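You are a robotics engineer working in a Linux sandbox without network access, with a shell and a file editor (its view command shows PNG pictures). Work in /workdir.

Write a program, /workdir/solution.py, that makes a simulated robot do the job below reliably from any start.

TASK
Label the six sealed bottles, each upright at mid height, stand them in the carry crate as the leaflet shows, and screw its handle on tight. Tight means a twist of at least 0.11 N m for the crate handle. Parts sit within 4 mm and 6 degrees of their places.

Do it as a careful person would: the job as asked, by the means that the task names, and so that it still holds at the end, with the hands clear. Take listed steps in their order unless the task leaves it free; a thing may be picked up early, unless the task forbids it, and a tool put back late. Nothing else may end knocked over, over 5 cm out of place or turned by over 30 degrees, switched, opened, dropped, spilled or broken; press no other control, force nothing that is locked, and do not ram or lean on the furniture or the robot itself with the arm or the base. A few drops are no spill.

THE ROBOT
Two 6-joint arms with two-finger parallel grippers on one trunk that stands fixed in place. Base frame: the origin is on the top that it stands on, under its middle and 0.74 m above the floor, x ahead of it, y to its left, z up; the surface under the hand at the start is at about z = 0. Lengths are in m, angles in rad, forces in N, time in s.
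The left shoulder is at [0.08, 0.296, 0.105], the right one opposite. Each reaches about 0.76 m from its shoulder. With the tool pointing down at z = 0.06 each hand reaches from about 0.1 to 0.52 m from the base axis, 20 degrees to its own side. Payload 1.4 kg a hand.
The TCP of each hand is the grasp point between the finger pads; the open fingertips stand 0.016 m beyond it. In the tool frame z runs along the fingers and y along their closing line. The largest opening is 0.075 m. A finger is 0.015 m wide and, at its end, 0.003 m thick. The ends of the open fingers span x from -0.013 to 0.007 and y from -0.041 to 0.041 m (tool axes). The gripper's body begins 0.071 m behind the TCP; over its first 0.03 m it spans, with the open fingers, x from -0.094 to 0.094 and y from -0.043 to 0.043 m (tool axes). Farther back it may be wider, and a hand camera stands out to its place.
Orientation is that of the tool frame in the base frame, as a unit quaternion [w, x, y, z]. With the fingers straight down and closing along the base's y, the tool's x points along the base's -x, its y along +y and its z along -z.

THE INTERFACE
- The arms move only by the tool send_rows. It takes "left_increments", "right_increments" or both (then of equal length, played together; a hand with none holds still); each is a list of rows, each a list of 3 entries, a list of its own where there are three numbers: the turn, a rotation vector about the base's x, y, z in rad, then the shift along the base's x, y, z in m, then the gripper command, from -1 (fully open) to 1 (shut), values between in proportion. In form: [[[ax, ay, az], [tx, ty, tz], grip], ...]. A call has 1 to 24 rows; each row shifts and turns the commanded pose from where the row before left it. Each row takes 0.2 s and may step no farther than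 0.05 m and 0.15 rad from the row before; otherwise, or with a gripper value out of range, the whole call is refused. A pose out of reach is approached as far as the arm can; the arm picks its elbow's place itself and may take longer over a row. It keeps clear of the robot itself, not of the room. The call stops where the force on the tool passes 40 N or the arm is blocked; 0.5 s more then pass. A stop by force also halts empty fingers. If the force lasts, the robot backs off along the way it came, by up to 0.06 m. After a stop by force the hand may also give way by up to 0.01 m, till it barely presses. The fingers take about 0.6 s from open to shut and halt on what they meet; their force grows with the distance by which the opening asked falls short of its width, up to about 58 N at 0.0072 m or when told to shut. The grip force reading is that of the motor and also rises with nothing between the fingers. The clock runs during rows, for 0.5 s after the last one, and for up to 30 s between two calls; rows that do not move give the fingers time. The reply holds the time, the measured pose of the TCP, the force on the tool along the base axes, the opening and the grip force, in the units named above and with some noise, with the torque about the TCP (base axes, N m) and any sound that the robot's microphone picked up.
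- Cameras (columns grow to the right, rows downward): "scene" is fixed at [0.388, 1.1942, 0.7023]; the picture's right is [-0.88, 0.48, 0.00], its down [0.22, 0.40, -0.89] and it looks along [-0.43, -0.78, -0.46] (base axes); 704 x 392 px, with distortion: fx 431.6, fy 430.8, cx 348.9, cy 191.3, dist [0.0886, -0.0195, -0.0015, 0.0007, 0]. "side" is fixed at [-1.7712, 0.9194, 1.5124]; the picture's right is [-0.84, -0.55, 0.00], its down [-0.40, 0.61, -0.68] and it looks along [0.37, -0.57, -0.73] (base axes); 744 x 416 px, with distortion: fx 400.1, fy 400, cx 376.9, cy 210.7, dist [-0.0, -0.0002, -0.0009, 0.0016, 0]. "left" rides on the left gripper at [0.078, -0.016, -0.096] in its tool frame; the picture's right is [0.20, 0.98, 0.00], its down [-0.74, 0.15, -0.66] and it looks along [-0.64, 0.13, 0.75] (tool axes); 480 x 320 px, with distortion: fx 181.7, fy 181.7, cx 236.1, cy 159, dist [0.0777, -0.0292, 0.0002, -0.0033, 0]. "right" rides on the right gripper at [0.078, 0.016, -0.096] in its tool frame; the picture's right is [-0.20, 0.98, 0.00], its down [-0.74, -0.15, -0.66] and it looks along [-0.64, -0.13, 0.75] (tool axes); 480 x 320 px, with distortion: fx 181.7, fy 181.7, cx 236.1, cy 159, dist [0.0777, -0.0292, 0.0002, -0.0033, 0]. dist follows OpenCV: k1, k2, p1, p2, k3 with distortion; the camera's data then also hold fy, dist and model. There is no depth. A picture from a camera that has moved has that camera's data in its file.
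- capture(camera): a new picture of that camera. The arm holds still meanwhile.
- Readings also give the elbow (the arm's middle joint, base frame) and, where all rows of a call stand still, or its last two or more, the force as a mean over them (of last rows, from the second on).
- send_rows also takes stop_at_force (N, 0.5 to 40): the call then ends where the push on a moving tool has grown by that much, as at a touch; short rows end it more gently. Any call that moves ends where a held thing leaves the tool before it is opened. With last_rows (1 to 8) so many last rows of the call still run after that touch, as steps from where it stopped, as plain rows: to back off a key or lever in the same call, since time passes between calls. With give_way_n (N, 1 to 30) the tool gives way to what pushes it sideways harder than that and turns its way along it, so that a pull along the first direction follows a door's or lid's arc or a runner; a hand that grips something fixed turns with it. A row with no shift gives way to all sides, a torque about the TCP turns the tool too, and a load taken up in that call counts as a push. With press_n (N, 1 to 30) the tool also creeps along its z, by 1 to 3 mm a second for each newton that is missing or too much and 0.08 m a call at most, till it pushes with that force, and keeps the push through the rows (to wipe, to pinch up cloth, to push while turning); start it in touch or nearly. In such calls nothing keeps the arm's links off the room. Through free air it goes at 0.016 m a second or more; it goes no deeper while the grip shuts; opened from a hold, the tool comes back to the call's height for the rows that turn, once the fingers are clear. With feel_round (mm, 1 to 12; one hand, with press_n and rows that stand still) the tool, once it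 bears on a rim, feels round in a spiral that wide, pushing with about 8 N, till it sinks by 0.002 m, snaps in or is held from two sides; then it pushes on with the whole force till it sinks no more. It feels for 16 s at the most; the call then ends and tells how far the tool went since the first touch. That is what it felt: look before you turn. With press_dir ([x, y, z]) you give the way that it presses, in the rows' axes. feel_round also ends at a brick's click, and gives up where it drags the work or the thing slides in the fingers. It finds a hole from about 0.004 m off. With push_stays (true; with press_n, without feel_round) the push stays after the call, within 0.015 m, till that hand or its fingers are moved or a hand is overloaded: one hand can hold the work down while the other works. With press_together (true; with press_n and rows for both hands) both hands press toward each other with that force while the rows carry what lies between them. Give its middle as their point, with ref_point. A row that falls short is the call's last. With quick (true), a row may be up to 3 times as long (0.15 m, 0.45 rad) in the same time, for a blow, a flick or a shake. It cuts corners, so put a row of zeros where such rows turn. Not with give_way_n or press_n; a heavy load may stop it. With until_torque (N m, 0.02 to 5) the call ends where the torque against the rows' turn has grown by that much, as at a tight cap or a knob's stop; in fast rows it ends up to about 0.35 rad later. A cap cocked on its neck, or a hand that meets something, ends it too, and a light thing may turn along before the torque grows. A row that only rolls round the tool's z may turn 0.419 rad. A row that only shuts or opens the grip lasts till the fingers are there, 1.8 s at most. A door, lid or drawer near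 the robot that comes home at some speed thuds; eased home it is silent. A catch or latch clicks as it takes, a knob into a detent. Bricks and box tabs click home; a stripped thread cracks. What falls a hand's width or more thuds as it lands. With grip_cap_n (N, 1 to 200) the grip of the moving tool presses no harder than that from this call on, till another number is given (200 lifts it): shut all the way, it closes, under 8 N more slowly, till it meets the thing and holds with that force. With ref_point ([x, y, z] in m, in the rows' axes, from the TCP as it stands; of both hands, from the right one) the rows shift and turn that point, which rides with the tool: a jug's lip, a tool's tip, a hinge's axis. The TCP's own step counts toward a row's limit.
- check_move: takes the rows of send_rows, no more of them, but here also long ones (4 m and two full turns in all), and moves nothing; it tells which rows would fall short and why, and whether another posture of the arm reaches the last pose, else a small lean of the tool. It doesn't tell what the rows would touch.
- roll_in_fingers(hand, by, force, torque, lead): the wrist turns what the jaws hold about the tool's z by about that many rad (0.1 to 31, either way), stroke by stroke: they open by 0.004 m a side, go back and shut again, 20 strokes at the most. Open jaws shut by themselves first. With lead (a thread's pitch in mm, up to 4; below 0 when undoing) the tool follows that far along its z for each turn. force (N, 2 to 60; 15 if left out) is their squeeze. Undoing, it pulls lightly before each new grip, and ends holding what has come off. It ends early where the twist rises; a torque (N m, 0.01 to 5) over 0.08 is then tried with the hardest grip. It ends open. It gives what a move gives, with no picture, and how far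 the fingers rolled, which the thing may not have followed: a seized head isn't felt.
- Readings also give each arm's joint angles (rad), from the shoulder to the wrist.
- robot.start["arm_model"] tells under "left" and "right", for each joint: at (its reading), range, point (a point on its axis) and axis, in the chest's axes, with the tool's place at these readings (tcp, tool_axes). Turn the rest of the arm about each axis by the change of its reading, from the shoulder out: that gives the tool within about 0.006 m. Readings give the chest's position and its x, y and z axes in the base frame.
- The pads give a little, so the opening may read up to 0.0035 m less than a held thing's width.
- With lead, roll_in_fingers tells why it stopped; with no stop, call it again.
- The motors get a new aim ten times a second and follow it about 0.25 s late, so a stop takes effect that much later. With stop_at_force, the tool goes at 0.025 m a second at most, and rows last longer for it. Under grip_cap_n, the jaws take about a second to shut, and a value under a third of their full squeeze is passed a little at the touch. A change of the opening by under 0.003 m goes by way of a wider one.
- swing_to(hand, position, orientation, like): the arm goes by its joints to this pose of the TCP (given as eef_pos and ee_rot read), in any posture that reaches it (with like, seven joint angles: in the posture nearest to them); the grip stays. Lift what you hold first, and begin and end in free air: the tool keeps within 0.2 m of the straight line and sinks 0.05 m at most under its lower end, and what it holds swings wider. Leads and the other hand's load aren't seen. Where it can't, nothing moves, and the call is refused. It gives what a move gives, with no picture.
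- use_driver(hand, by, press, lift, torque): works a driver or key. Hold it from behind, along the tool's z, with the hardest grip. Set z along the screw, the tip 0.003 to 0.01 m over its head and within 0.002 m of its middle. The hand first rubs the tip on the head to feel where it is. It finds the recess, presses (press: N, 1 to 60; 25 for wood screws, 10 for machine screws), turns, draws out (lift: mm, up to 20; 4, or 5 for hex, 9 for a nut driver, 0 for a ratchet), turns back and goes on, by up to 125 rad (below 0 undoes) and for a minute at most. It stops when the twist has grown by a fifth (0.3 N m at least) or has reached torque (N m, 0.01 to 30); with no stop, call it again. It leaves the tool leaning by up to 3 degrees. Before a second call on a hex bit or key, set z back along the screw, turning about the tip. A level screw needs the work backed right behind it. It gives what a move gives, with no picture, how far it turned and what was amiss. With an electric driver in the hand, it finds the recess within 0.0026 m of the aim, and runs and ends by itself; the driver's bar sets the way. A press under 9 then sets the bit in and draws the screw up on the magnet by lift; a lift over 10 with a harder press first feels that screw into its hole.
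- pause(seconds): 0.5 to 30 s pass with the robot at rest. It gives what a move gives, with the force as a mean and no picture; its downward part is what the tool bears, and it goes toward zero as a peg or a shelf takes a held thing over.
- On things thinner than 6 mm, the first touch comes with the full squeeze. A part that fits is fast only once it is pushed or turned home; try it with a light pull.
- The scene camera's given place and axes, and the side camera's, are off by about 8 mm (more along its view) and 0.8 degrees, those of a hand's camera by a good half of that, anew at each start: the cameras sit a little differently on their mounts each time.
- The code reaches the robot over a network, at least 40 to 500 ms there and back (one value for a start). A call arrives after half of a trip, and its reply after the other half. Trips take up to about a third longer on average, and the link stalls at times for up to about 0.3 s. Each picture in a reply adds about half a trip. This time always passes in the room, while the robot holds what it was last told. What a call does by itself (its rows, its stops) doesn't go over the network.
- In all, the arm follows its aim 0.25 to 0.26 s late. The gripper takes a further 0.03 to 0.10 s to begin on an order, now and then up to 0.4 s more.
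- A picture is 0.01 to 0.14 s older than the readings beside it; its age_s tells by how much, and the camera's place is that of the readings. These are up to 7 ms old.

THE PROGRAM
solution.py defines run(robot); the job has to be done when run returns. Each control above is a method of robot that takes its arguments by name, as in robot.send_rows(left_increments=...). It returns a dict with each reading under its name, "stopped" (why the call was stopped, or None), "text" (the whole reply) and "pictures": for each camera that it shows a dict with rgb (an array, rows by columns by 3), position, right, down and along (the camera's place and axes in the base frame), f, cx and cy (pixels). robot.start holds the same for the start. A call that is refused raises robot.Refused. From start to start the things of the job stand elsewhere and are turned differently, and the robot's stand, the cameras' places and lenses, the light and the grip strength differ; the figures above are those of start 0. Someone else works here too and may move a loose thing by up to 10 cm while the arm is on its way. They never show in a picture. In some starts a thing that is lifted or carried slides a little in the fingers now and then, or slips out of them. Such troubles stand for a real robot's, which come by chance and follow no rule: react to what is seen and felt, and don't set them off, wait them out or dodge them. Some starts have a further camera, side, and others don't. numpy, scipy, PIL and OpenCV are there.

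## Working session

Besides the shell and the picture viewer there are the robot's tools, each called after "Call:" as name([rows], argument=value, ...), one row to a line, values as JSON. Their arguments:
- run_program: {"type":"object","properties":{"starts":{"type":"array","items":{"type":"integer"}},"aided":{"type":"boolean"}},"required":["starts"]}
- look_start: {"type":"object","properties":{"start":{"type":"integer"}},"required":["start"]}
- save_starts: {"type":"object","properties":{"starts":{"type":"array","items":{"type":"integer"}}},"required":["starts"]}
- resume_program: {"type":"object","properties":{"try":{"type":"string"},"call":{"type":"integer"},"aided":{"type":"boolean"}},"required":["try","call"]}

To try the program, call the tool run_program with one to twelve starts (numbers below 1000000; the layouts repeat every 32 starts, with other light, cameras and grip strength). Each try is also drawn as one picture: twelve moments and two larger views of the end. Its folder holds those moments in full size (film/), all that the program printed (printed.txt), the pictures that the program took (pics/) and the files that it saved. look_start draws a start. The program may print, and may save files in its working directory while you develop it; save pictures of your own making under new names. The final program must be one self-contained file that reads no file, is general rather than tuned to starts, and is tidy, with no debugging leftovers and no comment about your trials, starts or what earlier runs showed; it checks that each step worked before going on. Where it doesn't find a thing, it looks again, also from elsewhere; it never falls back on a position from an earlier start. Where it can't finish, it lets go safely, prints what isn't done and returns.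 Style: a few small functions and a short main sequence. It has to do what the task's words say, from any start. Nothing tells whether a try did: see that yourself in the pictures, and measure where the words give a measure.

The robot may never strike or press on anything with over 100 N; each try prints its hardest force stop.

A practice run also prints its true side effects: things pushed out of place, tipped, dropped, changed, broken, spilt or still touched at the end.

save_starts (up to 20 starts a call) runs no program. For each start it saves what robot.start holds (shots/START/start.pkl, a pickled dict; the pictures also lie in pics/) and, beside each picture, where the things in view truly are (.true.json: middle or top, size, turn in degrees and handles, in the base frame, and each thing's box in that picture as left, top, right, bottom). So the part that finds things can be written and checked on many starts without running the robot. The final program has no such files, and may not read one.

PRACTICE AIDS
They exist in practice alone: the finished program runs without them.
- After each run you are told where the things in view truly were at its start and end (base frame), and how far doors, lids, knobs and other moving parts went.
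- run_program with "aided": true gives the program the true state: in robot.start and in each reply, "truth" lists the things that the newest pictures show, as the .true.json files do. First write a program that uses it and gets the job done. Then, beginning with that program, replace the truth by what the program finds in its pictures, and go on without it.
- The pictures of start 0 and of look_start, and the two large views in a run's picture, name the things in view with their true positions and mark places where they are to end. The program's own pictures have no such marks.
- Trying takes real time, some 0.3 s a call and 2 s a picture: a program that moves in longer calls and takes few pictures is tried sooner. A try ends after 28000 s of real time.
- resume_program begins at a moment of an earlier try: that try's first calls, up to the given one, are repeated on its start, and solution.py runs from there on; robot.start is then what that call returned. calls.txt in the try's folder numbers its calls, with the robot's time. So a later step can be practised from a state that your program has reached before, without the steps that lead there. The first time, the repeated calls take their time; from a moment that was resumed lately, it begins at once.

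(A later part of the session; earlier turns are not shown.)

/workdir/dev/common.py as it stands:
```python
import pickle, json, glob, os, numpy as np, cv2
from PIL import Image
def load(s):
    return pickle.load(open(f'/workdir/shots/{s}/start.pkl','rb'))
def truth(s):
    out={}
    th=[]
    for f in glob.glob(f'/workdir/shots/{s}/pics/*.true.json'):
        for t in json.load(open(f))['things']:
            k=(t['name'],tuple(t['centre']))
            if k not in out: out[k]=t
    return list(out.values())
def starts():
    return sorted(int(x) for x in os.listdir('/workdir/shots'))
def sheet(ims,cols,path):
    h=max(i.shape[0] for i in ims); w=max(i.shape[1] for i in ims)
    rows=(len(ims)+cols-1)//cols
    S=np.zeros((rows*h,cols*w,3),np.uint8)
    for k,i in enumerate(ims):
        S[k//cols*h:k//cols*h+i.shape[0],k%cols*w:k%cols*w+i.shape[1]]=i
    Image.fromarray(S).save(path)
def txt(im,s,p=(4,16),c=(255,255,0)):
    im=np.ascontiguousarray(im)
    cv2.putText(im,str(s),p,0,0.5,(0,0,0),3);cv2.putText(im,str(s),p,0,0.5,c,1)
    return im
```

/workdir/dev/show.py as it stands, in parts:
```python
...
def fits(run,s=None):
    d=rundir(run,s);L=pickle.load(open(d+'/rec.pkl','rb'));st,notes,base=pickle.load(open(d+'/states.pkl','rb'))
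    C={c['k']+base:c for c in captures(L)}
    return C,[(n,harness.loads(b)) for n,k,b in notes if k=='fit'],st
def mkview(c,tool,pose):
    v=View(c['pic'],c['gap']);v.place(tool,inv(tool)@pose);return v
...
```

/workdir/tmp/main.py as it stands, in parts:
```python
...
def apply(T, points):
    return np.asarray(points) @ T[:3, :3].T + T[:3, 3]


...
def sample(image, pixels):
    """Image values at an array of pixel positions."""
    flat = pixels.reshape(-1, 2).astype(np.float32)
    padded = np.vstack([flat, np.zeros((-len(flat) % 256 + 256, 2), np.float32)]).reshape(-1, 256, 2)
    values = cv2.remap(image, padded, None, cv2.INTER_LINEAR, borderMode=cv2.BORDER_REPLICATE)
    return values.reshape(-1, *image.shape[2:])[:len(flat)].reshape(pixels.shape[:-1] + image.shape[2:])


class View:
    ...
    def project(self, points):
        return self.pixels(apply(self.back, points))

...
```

```bash
cd /workdir; cat dev/harness.py dev/build.py
```

```text
"""dev harness: logs skills against the truth, saves the state before each skill for resume_program"""
import sys,io,os,pickle,traceback,time,functools
import build,rec
M=build.load()
from main import *
np.set_printoptions(precision=1,suppress=True,linewidth=170)
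SH=dict(BOTTLE=BOTTLE,LABEL=LABEL,RACK=RACK,CRADLE=CRADLE,CRATE=CRATE,HANDLE=HANDLE,STAND=STAND,**{f'S{k}':s for k,s in enumerate(SLOTS)})
NAME={BOTTLE:'sealed bottle',CRADLE:'bottle cradle',CRATE:'carry crate',HANDLE:'crate handle',RACK:'sticky label',LABEL:'sticky label',STAND:'handle stand'}
class P(pickle.Pickler):
    def persistent_id(s,o):
        if isinstance(o,rec.Rec): return 'robot'
        return next((k for k,v in SH.items() if v is o),None)
def dumps(o): f=io.BytesIO();P(f).dump(o);return f.getvalue()
def loads(b,robot=None):
    u=pickle.Unpickler(io.BytesIO(b));u.persistent_load=lambda k:robot if k=='robot' else SH[k];return u.load()
G=Plan(max_calls=1150,max_setbacks=4,setbacks=0,robot=None,base=0,states={},f=None,notes=[])
def n(): return G.base+len(G.robot.log)-1
def log(*a): print(*a,file=G.f,flush=True)
def nearest(name,p):
    T=[t for t in G.robot.truth or [] if t['name']==name]
    return min(T,key=lambda t:np.linalg.norm(t['centre']-p)) if T else None
def err(thing):
    p=thing.middle
    t=nearest(NAME[thing.shape],p)
    if t is None or thing.shape is RACK: return ''
    return 'err %s z %.1f tilt %s yaw %.1f/%s'%(1000*(p-t['centre'])[:2],1000*t['centre'][2],t.get('tilt'),heading(thing.pose[:3,0])/DEG,t['yaw'])
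def hook(name,after=None,before=None,obj=M):
    f=getattr(obj,name)
    @functools.wraps(f)
    def g(*a,**k):
        if G.robot is None: return f(*a,**k)
        if before: before(*a,**k)
        r=f(*a,**k)
        if after: after(r,*a,**k)
        return r
    setattr(obj,name,g)
def mark(name):
    def b(arm,table,*a,**k):
        G.arm,G.table=arm,table
        if name.endswith('_step'): G.states[n()]=dumps((arm,table))
        else: log(f'[{n()} t{G.robot.last["clock"]:.0f}] {name}',*(['r %.2f az %.0f'%(reach(x.middle),bearing(x.middle)/DEG) for x in a if isinstance(x,Thing)]))
    hook(name,before=b)
for nm in 'pivot_handle survey labelling_step crating_step handle_step pick_up raise_up carry_level stand_down lay_in_cradle take_label stick_label put_in_crate take_handle mount_handle tighten let_go put_back'.split():
    if hasattr(M,nm): mark(nm)
def a_fit(r,views,thing,others,parts=None,*a,**k):
    move,hits=r[:2]
    moved=Thing(thing.shape,move@thing.pose)
    log(f'   {n()} fit {NAME[thing.shape].split()[-1]} views {len(views)} move',1000*(moved.middle-thing.middle),'rot',step_between(np.eye(4),move)[1]/DEG,'hits %.2f'%hits,err(moved))
    G.notes.append((n(),'fit',dumps((thing.shape,thing.pose,move,parts,[(o.shape,o.pose) for o in others],views[0].tool,views[0].pose))))
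hook('fit_thing',a_fit)
hook('share',lambda r,views,hue,*a,**k: log('      share',hue,'%.2f'%r) if sys._getframe(2).f_code.co_name=='locate' else None)
def a_label(r,views,bottle,*a,**k):
    t=nearest('sticky label',bottle.point(.025,0,.075));b=nearest('sealed bottle',bottle.middle)
    s=''
    if t and b:
        d=np.array(t['centre'])-b['centre'];s='true height %.1f spin err %.1f'%(78.5+1000*d@bottle.pose[:3,2],np.arctan2(d@bottle.pose[:3,1],d@bottle.pose[:3,0])/DEG)+' radial %.1f'%(1000*np.hypot(d@bottle.pose[:3,1],d@bottle.pose[:3,0]))
    log(f'   {n()} label',r and round(1000*r,1),s)
hook('find_label',a_label)
hook('take',lambda r,arm,*a,**k:log(f'   {n()} gap %.1f > %.1f'%(1000*arm.load.width,1000*arm.gap)),obj=Arm)
hook('lower_in',lambda r,arm,path:log(f'   {n()} lower_in',r))
hook('sink',lambda r,arm,h,d:log(f'   {n()} sink {d} {r:.4f}'))
hook('turn_bar',lambda r,arm,*a:log(f'   {n()} turn_bar',r,arm.grip_force,G.robot.last['left_moment']))
hook('settle',lambda r,arm,T,*a,**k:log(f'   {n()} settle',1000*step_between(T,arm.pose)[0],step_between(T,arm.pose)[1]/DEG,'pitch %.0f'%(np.arccos(-T[2,2])/DEG)),obj=Arm)
hook('play',lambda r,arm,*a,**k:r and log(f'   {n()} STOP',r,''),obj=Arm)
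def b_load(arm,*a,**k): G.l0=arm.load.pose
hook('check_load',lambda r,arm,*a,**k:log(f'   {n()} load',1000*step_between(G.l0,arm.load.pose)[0],step_between(G.l0,arm.load.pose)[1]/DEG,err(Thing(arm.load.shape,arm.pose@arm.load.pose))),b_load)
hook('calibrate',lambda r,*a:log('   offsets',r[0]/DEG,'mount',1000*(r[1]-MOUNT)[:3,3]))
class Enough(Exception): pass
def b_play(*a,**k):
    if n()>G.max_calls: raise Enough('calls')
hook('play',None,b_play,obj=Arm)
def b_letgo(*a):
    G.setbacks+=1
    if G.setbacks>=G.max_setbacks: raise Enough('setbacks')
hook('let_go',None,b_letgo)
def mode_b():
    sv=M.survey
    def survey(arm,table,*a):
        sv(arm,table,*a)
        for b in table.bottles: b.labelled=b.spin_known=True
        table.slots=list(SLOTS)
    M.survey=survey
    def fl(views,bottle,*a,**k): bottle.spin_known=True;return .075
    M.find_label=fl
def strip_test():
    tb=M.turn_bar
    def turn_bar(arm,entry,angle):
        r=tb(arm,entry,angle)
        if r and G.table.stalls==1:
            T=arm.target
            for k in range(1,16):
                arm.play([arm.joints(T@turn(2,.03*k))]*2);L=G.robot.last;h=[t for t in L['truth'] if t['name'] in('crate handle','carry crate')]
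                log('   strip %d lag %.3f'%(k,arm.aim[5]-arm.q[5]),L['left_moment'],arm.grip_force,arm.gap,[t['yaw'] for t in h],[l for l in L['text'].split('\n') if 'crack' in l])
        return r
    M.turn_bar=turn_bar
def main(robot,body=None,resume=None):
    import re
    st=re.search(r'_start(\d+)',os.getcwd());G.start=st=int(st.group(1)) if st else 0
    if 100000<=st<300000: mode_b()
    if 200000<=st<400000: strip_test()
    if 500000<=st<600000: mode_h()
    if 600000<=st<700000: body=drops
    G.robot=robot=rec.Rec(robot);G.f=open('log.txt','w');log(os.getcwd())
    M.print=lambda *a:(log(f'   {n()} PRINT',*a),str(a[0]).startswith(('setback','not done','done')) and print(n(),*a))
    try:
        if resume:
            import glob
            d=glob.glob(f'/workdir/runs/{resume[0]}*')[0];G.base=resume[1]
            G.arm,G.table=loads(pickle.load(open(d+'/states.pkl','rb'))[0][resume[1]],robot)
            body(robot,G.arm,G.table)
        else: (body or M.run)(robot)
        print('ran to the end at call',n(),'t',robot.last['clock'])
    except Exception as e:
        tb=traceback.extract_tb(e.__traceback__);print(repr(e),'call',n(),'>'.join(f'{f.name}:{f.lineno}' for f in tb[1:] if f.name!='g'))
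        try: robot.capture(camera='left');robot.capture(camera='scene')
        except Exception: pass
    finally:
        robot.save();pickle.dump((G.states,G.notes,G.base),open('states.pkl','wb'));G.f.close()
def steps(robot,arm,table):
    while M.labelling_step(arm,table) or M.crating_step(arm,table) or M.handle_step(arm,table): pass
def mode_h():
    M.labelling_step=M.crating_step=lambda *a:False
    M.tighten=lambda *a:1/0
    G.max_calls,G.max_setbacks=170,1
def loose_labels(arm):
    return [t for t in G.robot.last.get('truth') or G.robot.truth if t['name']=='sticky label' and t['centre'][2]<.03]
def drops(robot):
    park_right_arm(robot);arm,table=Arm(robot,'left'),Table();arm.rise(.24);M.survey(arm,table,0)
    lying=lying_in(table.cradle);placed=[]
    for h,pitch,roll in((.035,0,0),(.15,15,0),(.1,62,90),(.16,75,90)):
        plan=choose(arm,label_plans(arm,table,lying),table.things(table.rack,table.cradle))
        if not plan: break
        M.take_label(arm,table,plan)
        for s in free_spots(arm,table,None,[]):
            T=tool_pose(s+[0,0,h],bearing(s),pitch*DEG,roll*DEG)
            if all(np.linalg.norm(s-p)>.09 for p in placed) and room_for(arm,[([T],.05,None)],table.things())>.015: break
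        else:
            s=next(s for s in free_spots(arm,table,None,[]) if all(np.linalg.norm(s-p)>.07 for p in placed));T=arm.eased(tool_pose(s+[0,0,.2],bearing(s),45*DEG,90*DEG))
        arm.travel(T,table.things());arm.open(.06);placed.append(s);robot.pause(seconds=2)
        arm.travel(arm.eased(tool_pose(s+[0,0,.2],bearing(s),0)),table.things());arm.look()
        log('DROP',n(),1000*s,h,pitch,[(t['centre'],t['tilt'],t['yaw']) for t in G.robot.truth if t['name']=='sticky label' and np.linalg.norm((t['centre']-s)[:2])<.08])
    arm.open(OPEN);seen={}
    lk=arm.look
    def look():
        v=lk();seen.update({tuple(np.round(t['centre'],2)):t for t in G.robot.truth if t['name']=='sticky label' and t['centre'][2]<.03});return v
    arm.look=look;M.survey(arm,table,6);del arm.look
    for t in list(seen.values()):
        c=np.array(t['centre'])*[1,1,0];up=t['tilt']>90;log('LABEL',t)
        opts=[(y,p0,p1) for p0,p1 in(((-35,72),(-28,75),(45,-62),(-20,80)) if up else((5,5),(15,15),(25,25))) for y in(t['yaw'],t['yaw']+180)]
        for y,p0,p1 in opts:
            g=tool_pose(c+[0,0,.004],y*DEG,p0*DEG)@shift(z=-.012);ready=shift(z=.05)@g
            rel=[tool_pose(c+[0,0,.085],y*DEG,p*DEG) for p in np.linspace(p0,p1,8)]+[tool_pose(c+[0,0,.062 if up else .03],y*DEG,p1*DEG)]
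            if room_for(arm,[([ready,g]+rel,.058,None)],table.things())>.003: break
        else: log('  no plan');continue
        try:
            M.go_to(arm,table,ready,.058);arm.settle(shift(z=.014)@g);d=M.sink(arm,shift(z=.014)@g,.022);arm.settle(shift(z=.014)@g);arm.creep(shift(z=.0165-d)@g)
            arm.look();arm.squeeze(5);arm.play([arm.aim]*3);log('  pinch',y,p0,p1,arm.gap,arm.grip_force)
            arm.glide(ready,step=.005);arm.look();near=lambda:[(t['centre'],t['tilt'],t['yaw']) for t in G.robot.truth if t['name']=='sticky label' and np.linalg.norm((t['centre']-c)[:2])<.07]
            log('  lifted',n(),arm.gap,near());arm.glide(*rel);arm.look();log('  turned',n(),arm.gap,near());arm.open(.06);robot.pause(seconds=1.5)
            arm.glide(*rel[::-1],ready);arm.look();log('  released',n(),near())
        except Setback as e: log('  setback',e);arm.open(.06);back_off(arm)
    arm.travel(fk(HIGHWAY),table.things())
import glob,sys
def source(): return '\n\n'.join(open(f).read().rstrip('\n')+'\n' for f in sorted(glob.glob('/workdir/src/[a-z]_*.py')))
def load():
    import types
    s=source();
    if __import__('os').getcwd().endswith('dev'): open('/workdir/tmp/main.py','w').write(s)
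    m=types.ModuleType('main');exec(compile(s,'/workdir/tmp/main.py','exec'),m.__dict__);sys.modules['main']=m;return m
```

```bash
cd /workdir; cat dev/dv.py dev/show.py dev/ed.py dev/rec.py; grep -E "DROP|LABEL|pinch|lifted|turned|released|no plan|setback|take_label|survey" runs/040_start600002/log.txt runs/040_start600021/log.txt | cut -d: -f2- | cut -c1-220
```

```text
import build;M=build.load()
from main import *
import pickle,glob,os,time
from common import sheet,txt
np.set_printoptions(precision=2,suppress=True,linewidth=170)
def rundir(run,s=None): return sorted(glob.glob(f'/workdir/runs/{run:03d}_start{"*" if s is None else s}'))[0]
def rlog(run,s=None): return pickle.load(open(rundir(run,s)+'/rec.pkl','rb'))
def captures(L):
    out=[];last=L[0][2]
    for k,(n,kw,r) in enumerate(L):
        if n=='capture': out.append(dict(k=k,pic=r['pictures'][kw['camera']],gap=last['left_finger_gap'],truth=r.get('truth') or [],r=last))
        else: last=r
    return out
def alltruth(C): return list({(t['name'],tuple(np.round(t['centre'],2))):t for c in C for t in c['truth']}.values())
SV={int(d.split('start')[1]):d for d in sorted(glob.glob('/workdir/runs/031_*')+glob.glob('/workdir/runs/036_*'))}
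def sviews(s,fresh=False):
    C=captures(pickle.load(open(SV[s]+'/rec.pkl','rb')))[:len(OUTLOOKS)];V=[View(c['pic'],c['gap']) for c in C];f=f'/workdir/tmp/cal3_{s}.pkl'
    if fresh or not os.path.exists(f):
        off,mount=calibrate(V);pickle.dump((off,mount,[v.tool for v in V]),open(f,'wb'))
    off,mount,own=pickle.load(open(f,'rb'))
    for v,o in zip(V,own): v.place(o,mount)
    return V,alltruth(C),off,mount
def tpose(t,dy=0): return on_table(*t['centre'][:2],(t['yaw']+dy)*DEG)
def named(T,n): return [t for t in T if t['name']==n]
def overlay(v,pts=(),sc=2,crop=None,mask=False,cols=((255,0,255),(0,255,0),(255,255,0),(0,255,255))):
    im=v.rgb.copy()
    if mask: im[v.clear<.5]//=2
    im=cv2.resize(im,None,fx=sc,fy=sc,interpolation=cv2.INTER_CUBIC)
    for k,P in enumerate(pts):
        if len(P)==0: continue
        for u in (v.project(P[:,:3]) if P.shape[1]>2 else P): cv2.circle(im,tuple((((u+.5)*sc-.5)*8).round().astype(int).tolist()),7,cols[k%len(cols)],-1,16,3)
    im=im[::-1,::-1]
    if crop: im=im[int(crop[1]*sc):int(crop[3]*sc),int(crop[0]*sc):int(crop[2]*sc)]
    return np.ascontiguousarray(im)
def vis_edges(v,shape,T,others=()):
    E=carried(T,shape.edges(apply(inv(T),v.eye)));return E[v.shows(E[:,:3],others)]
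"""show.py run start call... : overlay of fitted edges (magenta=prior, green=fit)"""
import harness,sys,build
build.load=lambda:harness.M
from dv import *
def fits(run,s=None):
    d=rundir(run,s);L=pickle.load(open(d+'/rec.pkl','rb'));st,notes,base=pickle.load(open(d+'/states.pkl','rb'))
    C={c['k']+base:c for c in captures(L)}
    return C,[(n,harness.loads(b)) for n,k,b in notes if k=='fit'],st
def mkview(c,tool,pose):
    v=View(c['pic'],c['gap']);v.place(tool,inv(tool)@pose);return v
if __name__=='__main__':
    run=int(sys.argv[1]);C,F,st=fits(run,None if sys.argv[2]=='-' else sys.argv[2]);ims=[]
    sc=float(os.environ.get('SC',1.6))
    for call in map(int,sys.argv[3:]):
        f=[x for n,x in F if n==call]
        if f:
            shape,pose,move,parts,others,tool,cam=f[0];v=mkview(C[call],tool,cam);O=[harness.Thing(s,p) for s,p in others];parts=parts or [(shape,np.eye(4))]
            im=overlay(v,[carried(P,model_edges(v,parts,P,O)) for P in (pose,move@pose)][0 if os.environ.get('PR') else 1:],sc,cols=((255,0,255),(0,255,0))[0 if os.environ.get('PR') else 1:])
        else:
            im=C[call]['pic']['rgb'];im=cv2.resize(im,(int(480*sc),int(320*sc)))[::-1,::-1]
        ims.append(txt(im,call))
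    sheet(ims,2 if len(ims)>1 else 1,'/workdir/tmp/a.png')
import glob
def path(k): return glob.glob(f'/workdir/src/{k}_*.py')[0]
def sub(k,a,b):
    p=path(k);s=open(p).read();assert s.count(a)==1,(p,a,s.count(a));open(p,'w').write(s.replace(a,b))
def cut(k,a,b,new):
    p=path(k);s=open(p).read();i=s.index(a);j=s.index(b,i+1) if b else len(s);open(p,'w').write(s[:i]+new+s[j:])
"""dev wrapper: records every call so that a run can be replayed offline"""
import pickle,time
class Rec:
    def __init__(s,robot): s.robot=robot;s.start=robot.start;s.Refused=robot.Refused;s.log=[('start',{},dict(robot.start))];s.truth=robot.start.get('truth');s.last=robot.start
    def __getattr__(s,name):
        def call(**kw):
            r=getattr(s.robot,name)(**kw);s.log.append((name,kw,r))
            if r.get('truth') is not None and name=='capture': s.truth=r['truth']
            if name!='capture': s.last=r
            return r
        return call
    def save(s): pickle.dump(s.log,open('rec.pkl','wb'))
[3 t6] survey
[42 t45] take_label
DROP 55 [172.8 111.1   0. ] 0.035 0 [([0.174, 0.111, 0.004], 0, -149.0)]
[55 t88] take_label
DROP 70 [186.1 550.    0. ] 0.15 15 [([0.185, 0.551, 0.004], 0, -27.0)]
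[70 t118] take_label
DROP 84 [128.2  28.4   0. ] 0.1 62 [([0.151, -0.012, 0.004], 180, -76.0)]
[84 t151] take_label
DROP 98 [ 92.6 517.6   0. ] 0.16 75 [([0.103, 0.566, 0.004], 0, -95.0)]
[99 t183] survey
LABEL {'name': 'sticky label', 'centre': [0.174, 0.111, 0.004], 'size': [0.037, 0.04, 0.008], 'yaw': -149.0, 'tilt': 0, 'foot_top_z': [0.0, 0.008]}
  pinch -149.0 5 5 0.0398 6.1
  lifted 153 0.0398 [([0.173, 0.114, 0.045], 0, -149.0)]
  turned 155 0.0398 [([0.173, 0.113, 0.017], 0, -149.0)]
  released 159 [([0.173, 0.113, 0.004], 0, -149.0)]
LABEL {'name': 'sticky label', 'centre': [0.185, 0.551, 0.004], 'size': [0.037, 0.04, 0.008], 'yaw': -27.0, 'tilt': 0, 'foot_top_z': [0.0, 0.008]}
  pinch -27.0 25 25 0.0397 6.6
  lifted 173 0.0397 [([0.184, 0.55, 0.038], 0, -27.0)]
  turned 175 0.0397 [([0.188, 0.55, 0.014], 1, -27.0)]
  released 179 [([0.188, 0.55, 0.004], 0, -27.0)]
LABEL {'name': 'sticky label', 'centre': [0.103, 0.566, 0.004], 'size': [0.037, 0.04, 0.008], 'yaw': -95.0, 'tilt': 0, 'foot_top_z': [0.0, 0.008]}
  pinch 85.0 5 5 0.0396 6.1
  lifted 192 0.0396 [([0.106, 0.568, 0.041], 1, -95.0)]
  turned 194 0.0396 [([0.106, 0.57, 0.015], 0, -95.0)]
  released 198 [([0.106, 0.57, 0.004], 0, -95.0)]
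LABEL {'name': 'sticky label', 'centre': [0.151, -0.012, 0.004], 'size': [0.037, 0.04, 0.008], 'yaw': -76.0, 'tilt': 180, 'foot_top_z': [0.0, 0.008]}
  no plan
[3 t6] survey
[42 t64] take_label
DROP 57 [130.  571.1   0. ] 0.035 0 [([0.127, 0.563, 0.004], 0, -14.0)]
[57 t119] take_label
DROP 73 [101.7  63.6   0. ] 0.15 15 [([0.1, 0.068, 0.004], 0, -170.0)]
[73 t159] take_label
DROP 87 [ 52.8 519.9   0. ] 0.1 62 [([0.047, 0.58, 0.004], 0, -73.0)]
[87 t197] take_label
DROP 101 [243.9 378.6   0. ] 0.16 75 [([0.26, 0.386, 0.004], 180, 2.0)]
[102 t237] survey
LABEL {'name': 'sticky label', 'centre': [0.127, 0.563, 0.004], 'size': [0.037, 0.04, 0.008], 'yaw': -14.0, 'tilt': 0, 'foot_top_z': [0.0, 0.008]}
  pinch -14.0 25 25 0.04 5.5
  lifted 156 0.04 [([0.125, 0.56, 0.039], 0, -14.0)]
  turned 158 0.04 [([0.129, 0.559, 0.014], 1, -13.0)]
  released 162 [([0.129, 0.558, 0.004], 0, -13.0)]
LABEL {'name': 'sticky label', 'centre': [0.047, 0.58, 0.004], 'size': [0.037, 0.04, 0.008], 'yaw': -73.0, 'tilt': 0, 'foot_top_z': [0.0, 0.008]}
  pinch 107.0 5 5 0.0396 6.3
  lifted 174 0.0396 [([0.045, 0.579, 0.037], 1, -73.0)]
  turned 176 0.0396 [([0.045, 0.581, 0.014], 0, -73.0)]
  released 180 [([0.045, 0.581, 0.004], 0, -73.0)]
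LABEL {'name': 'sticky label', 'centre': [0.1, 0.068, 0.004], 'size': [0.037, 0.04, 0.008], 'yaw': -170.0, 'tilt': 0, 'foot_top_z': [0.0, 0.008]}
  pinch -170.0 25 25 0.0401 5.6
  lifted 194 0.0401 [([0.1, 0.068, 0.038], 1, -170.0)]
  turned 196 0.0401 [([0.095, 0.067, 0.012], 0, -170.0)]
  released 200 [([0.095, 0.067, 0.004], 0, -170.0)]
LABEL {'name': 'sticky label', 'centre': [0.26, 0.386, 0.004], 'size': [0.037, 0.04, 0.008], 'yaw': 2.0, 'tilt': 180, 'foot_top_z': [0.0, 0.008]}
  no plan
```

```bash
cd /workdir; cat > /tmp/l1.py <<'E'
from show import *
def face(v,T,n=48,m=1.25):
    a,y=np.meshgrid(np.linspace(-.76,.76,n)*m,np.linspace(.02,-.02,n)*m)
    P=np.dstack([.0252*np.sin(a),y,.0252*(np.cos(a)-1)])
    return sample(v.rgb,v.project(apply(T,P)))
ims=[]
for s in (600002,600021):
    C,F,st=fits(40,s)
    for n,(shape,pose,move,parts,others,tool,cam) in F:
        if shape is RACK and parts and len(parts)>1:
            v=mkview(C[n],tool,cam)
            ims.append(txt(cv2.resize(face(v,move@pose@parts[0][1]),(150,150),interpolation=cv2.INTER_CUBIC),n))
    print(s,[k for k in C if k>135])
    mount=inv(tool)@cam
    print([n for n,_ in F])
sheet(ims,8,'/workdir/tmp/a.png')
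E
PYTHONPATH=$PYTHONPATH:dev python /tmp/l1.py; grep -E "offsets" runs/040_start6000*/log.txt
```

```text
600002 [137, 139, 142, 149, 153, 155, 159, 162, 169, 173, 175, 179, 181, 188, 192, 194, 198]
[42, 42, 42, 42, 42, 42, 42, 42, 42, 42, 42, 42, 42, 42, 42, 44, 57, 72, 86, 139, 139, 139, 139, 139, 139, 139, 139, 139, 139, 139, 139, 139, 139, 139, 139]
600021 [137, 139, 141, 144, 152, 156, 158, 162, 164, 170, 174, 176, 180, 183, 190, 194, 196, 200]
[42, 42, 42, 42, 42, 42, 42, 42, 42, 42, 42, 42, 42, 42, 42, 44, 60, 75, 90, 141, 141, 141, 141, 141, 141, 141, 141, 141, 141, 141, 141, 141, 141, 141, 141]
runs/040_start600002/log.txt:   offsets [-0.   0.2 -1.1  1.2  1.   3.1] mount [-0.8  0.6  7.8]
runs/040_start600002/log.txt:   offsets [ 0.   0.3 -1.2  1.3  0.9  2.9] mount [-0.8  0.5  7.8]
runs/040_start600021/log.txt:   offsets [ 0.  -0.  -1.6  3.8 -1.3  2.4] mount [1.1 0.2 4.3]
runs/040_start600021/log.txt:   offsets [-0.  -0.1 -1.3  3.5 -1.3  2.4] mount [1.1 0.4 4.3]
```

View /workdir/tmp/a.png

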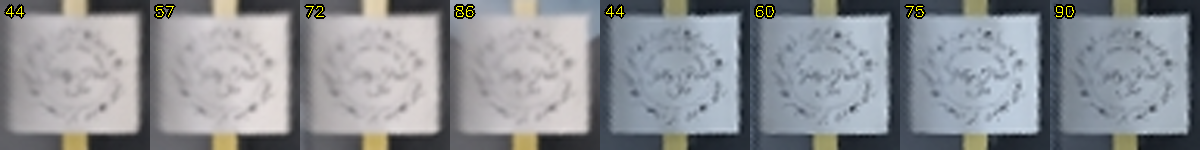

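```bash
cd /workdir; grep -B4 -A1 -i "STOP.*\(left\|slip\|held\)" runs/*/log.txt | cut -c1-210 | sed 's/runs\///; s/\/log.txt//' | tail -70
```

```text
037_start100011-   529 PRINT [-60. 100.  30.] [-0.6  0.6  0.2] [  8.6   4.8  -4.2  -0.4   4.  -17.5]
037_start100011-   530 PRINT [10. 70. 50.] [-2.4 -0.6  0.6] [ 7.6  0.4  2.3 -0.9  3.2 -5.6]
037_start100011-   531 PRINT [-10. -20.  20.] [-1.3  0.2  0.8] [ 7.   0.1  2.5  0.1  2.1 -6. ]
037_start100011-   532 PRINT [-10.  10.  40.] [-1.4  1.1 -0.9] [ 6.1 -0.7  4.5 -3.2 -0.7 -7.6]
037_start100011:   533 STOP stopped in row 21 (left hand): the torque grew by the amount asked; the commanded pose is now the measured one clock: 1355.2
037_start100011-left_eef_pos: [0.3599, 0.2838, 0.1989]
--
037_start200002-      share table 0.00
037_start200002-   457 settle [-1.6 -0.5  1. ] [ 0.1 -0.  -0.3] pitch 18
037_start200002-   459 PRINT [-40.  20. 110.] [-1.7 -0.9 -0.2] [  9.3  -1.4   3.8 -14.5  10.5 -11.1]
037_start200002-   460 PRINT [-210.  -30.  200.] [-2.6  0.4 -0.2] [ 13.   -0.8   6.4 -20.7   7.  -34. ]
037_start200002:   461 STOP stopped in row 8 (left hand): the torque grew by the amount asked; the commanded pose is now the measured one clock: 1199.7
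037_start200002-left_eef_pos: [0.4222, 0.428, 0.1991]
--
037_start200002-[683 t1594] tighten
037_start200002-   685 fit handle views 1 move [11.5 -3.  -0.1] rot [ 0.  -0.  -1.2] hits 0.40 err [12.6  0.2] z 126.0 tilt 0 yaw -70.2/-94.0
037_start200002-      share table 0.17
037_start200002-   688 settle [-2.8 -0.6 -3.8] [-0.7  1.  -0.2] pitch 18
037_start200002:   690 STOP stopped in row 4 (left hand): the held thing left the tool; the commanded pose is now the measured one clock: 1640.2
037_start200002-left_eef_pos: [0.4282, 0.4254, 0.1932]
--
038_start300008-[124 t258] stick_label r 0.21 az -21
038_start300008-   126 load [-0.7  0.  -0.4] [-0.  -0.3 -0. ] err [ 0.2 -2.1] z 116.0 tilt 1 yaw 178.7/180.0
038_start300008-   126 fit bottle views 1 move [ 0.2 -4.  -0.3] rot [-0.   0.   0.9] hits 0.67 err [-0.6 -3.1] z 43.0 tilt 90 yaw -90.8/0.0
038_start300008-      share table 0.00
038_start300008:   128 STOP stopped in row 8 (left hand): the held thing left the tool; the commanded pose is now the measured one 
038_start300008:   128 PRINT setback: stopped in row 8 (left hand): the held thing left the tool; the commanded pose is now the measured one
038_start300008-[128 t270] let_go
--
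038_start400003-[884 t1964] tighten
038_start400003-   887 fit handle views 1 move [-0.8 -0.9 -0.1] rot [ 0.  -0.  -0.4] hits 0.35 err [-0.  -1.8] z 126.0 tilt 0 yaw -64.2/-67.0
038_start400003-      share table 0.00
038_start400003-   889 settle [0.7 0.2 0.7] [-0.  -0.1  0.2] pitch 18
038_start400003:   892 STOP stopped in row 12 (left hand): the torque grew by the amount asked; the commanded pose is now the measured one 
038_start400003-   892 turn_bar True 5.0 [-0.04, -0.07, 0.12]
038_start400003-[894 t1992] tighten
038_start400003-   896 fit handle views 1 move [-0.  -6.1  0.1] rot [0.  0.1 2. ] hits 0.39 err [-0.  -7.9] z 126.0 tilt 0 yaw 101.2/-76.0
038_start400003-      share table 0.00
038_start400003-   898 settle [1.4 0.6 0.3] [ 0.1 -0.3  0. ] pitch 18
038_start400003:   900 STOP stopped in row 22 (left hand): the torque grew by the amount asked; the commanded pose is now the measured one 
038_start400003-   900 turn_bar True 4.8 [-0.06, -0.06, 0.1]
--
038_start400012-      share table 0.00
038_start400012-   218 settle [-0.1 -0.6  0.8] [ 0.2 -0.3  0. ] pitch 30
038_start400012-   221 gap 31.6 > 31.6
038_start400012-[221 t463] lay_in_cradle r 0.31 az 38
038_start400012:   222 STOP stopped in row 13 (left hand): the held thing left the tool; the commanded pose is now the measured one 
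038_start400012:   222 PRINT setback: stopped in row 13 (left hand): the held thing left the tool; the commanded pose is now the measured one
038_start400012-[222 t466] let_go
--
038_start400012-[857 t2031] tighten
038_start400012-   860 fit handle views 1 move [1.  0.6 0.2] rot [-0.2  0.2 -0.5] hits 0.44 err [ 0.6 -3.3] z 126.0 tilt 0 yaw -93.0/-95.0
038_start400012-      share table 0.00
038_start400012-   861 settle [ 0.9 -1.1 -0.1] [ 0.  -0.1  0.1] pitch 18
038_start400012:   864 STOP stopped in row 14 (left hand): the torque grew by the amount asked; the commanded pose is now the measured one 
038_start400012-   864 turn_bar True 4.4 [-0.07, 0.0, 0.09]
038_start400012-[866 t2058] tighten
038_start400012-   868 fit handle views 1 move [-3.6 -4.1 -0.1] rot [ 0.1  0.1 -0. ] hits 0.35 err [-3.  -7.3] z 126.0 tilt 0 yaw 68.8/-107.0
038_start400012-      share table 0.00
038_start400012-   870 settle [ 1.  -0.2  0.1] [-0.  -0.2 -0.3] pitch 18
038_start400012:   872 STOP stopped in row 20 (left hand): the torque grew by the amount asked; the commanded pose is now the measured one 
038_start400012-   872 turn_bar True 5.0 [-0.11, -0.06, 0.13]
--
038_start400023-      share table 0.00
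038_start400023-   592 settle [-0.2  0.7  0.5] [ 0.1 -0.1  0.1] pitch 15
038_start400023-   595 gap 31.9 > 31.9
038_start400023-[595 t1234] put_in_crate
038_start400023:   596 STOP stopped in row 19 (left hand): the held thing left the tool; the commanded pose is now the measured one 
038_start400023:   596 PRINT setback: stopped in row 19 (left hand): the held thing left the tool; the commanded pose is now the measured one
038_start400023-[596 t1238] let_go
```

```bash
cd /workdir; grep -h -B9 -A0 "setback: stopped in row 8" runs/038_start300008/log.txt | cut -c1-170 | head -12; sed -n '120,131p' runs/038_start300008/calls.txt | cut -c1-200; ls runs/038_start300008 ; grep -i "label" runs/038_start300008/printed.txt | head -5; grep -l "left the tool" runs/*/log.txt runs/*/printed.txt
```

```text
   117 fit label views 1 move [ 0.5 -0.   1.1] rot [-0.2  0.3 -0. ] hits 0.71 
      share table 0.18
   119 settle [ 0.1 -0.4  0.1] [-0.1  0.1 -0.2] pitch 5
   124 gap 36.7 > 36.7
[124 t258] stick_label r 0.21 az -21
   126 load [-0.7  0.  -0.4] [-0.  -0.3 -0. ] err [ 0.2 -2.1] z 116.0 tilt 1 yaw 178.7/180.0
   126 fit bottle views 1 move [ 0.2 -4.  -0.3] rot [-0.   0.   0.9] hits 0.67 err [-0.6 -3.1] z 43.0 tilt 90 yaw -90.8/0.0
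      share table 0.00
   128 STOP stopped in row 8 (left hand): the held thing left the tool; the commanded pose is now the measured one 
   128 PRINT setback: stopped in row 8 (left hand): the held thing left the tool; the commanded pose is now the measured one
120 251.8 s send_rows
121 252.8 s send_rows
122 255.1 s send_rows
123 256.3 s send_rows
124 258.5 s send_rows
125 263.3 s send_rows
126 263.4 s capture
127 267.6 s send_rows
128 269.6 s send_rows
129 270.8 s send_rows
130 272.6 s send_rows
131 277.8 s send_rows
calls.txt
film.png
log.txt
printed.txt
solution.py
states.pkl
473 not done: 5 bottles to label, 6 bottles to crate, 1 handle to screw tight
runs/034_start34/log.txt
runs/037_start200002/log.txt
runs/038_start300008/log.txt
runs/038_start400012/log.txt
runs/038_start400023/log.txt
runs/015_start0/printed.txt
runs/034_start34/printed.txt
runs/038_start300008/printed.txt
runs/038_start400012/printed.txt
runs/038_start400023/printed.txt
```

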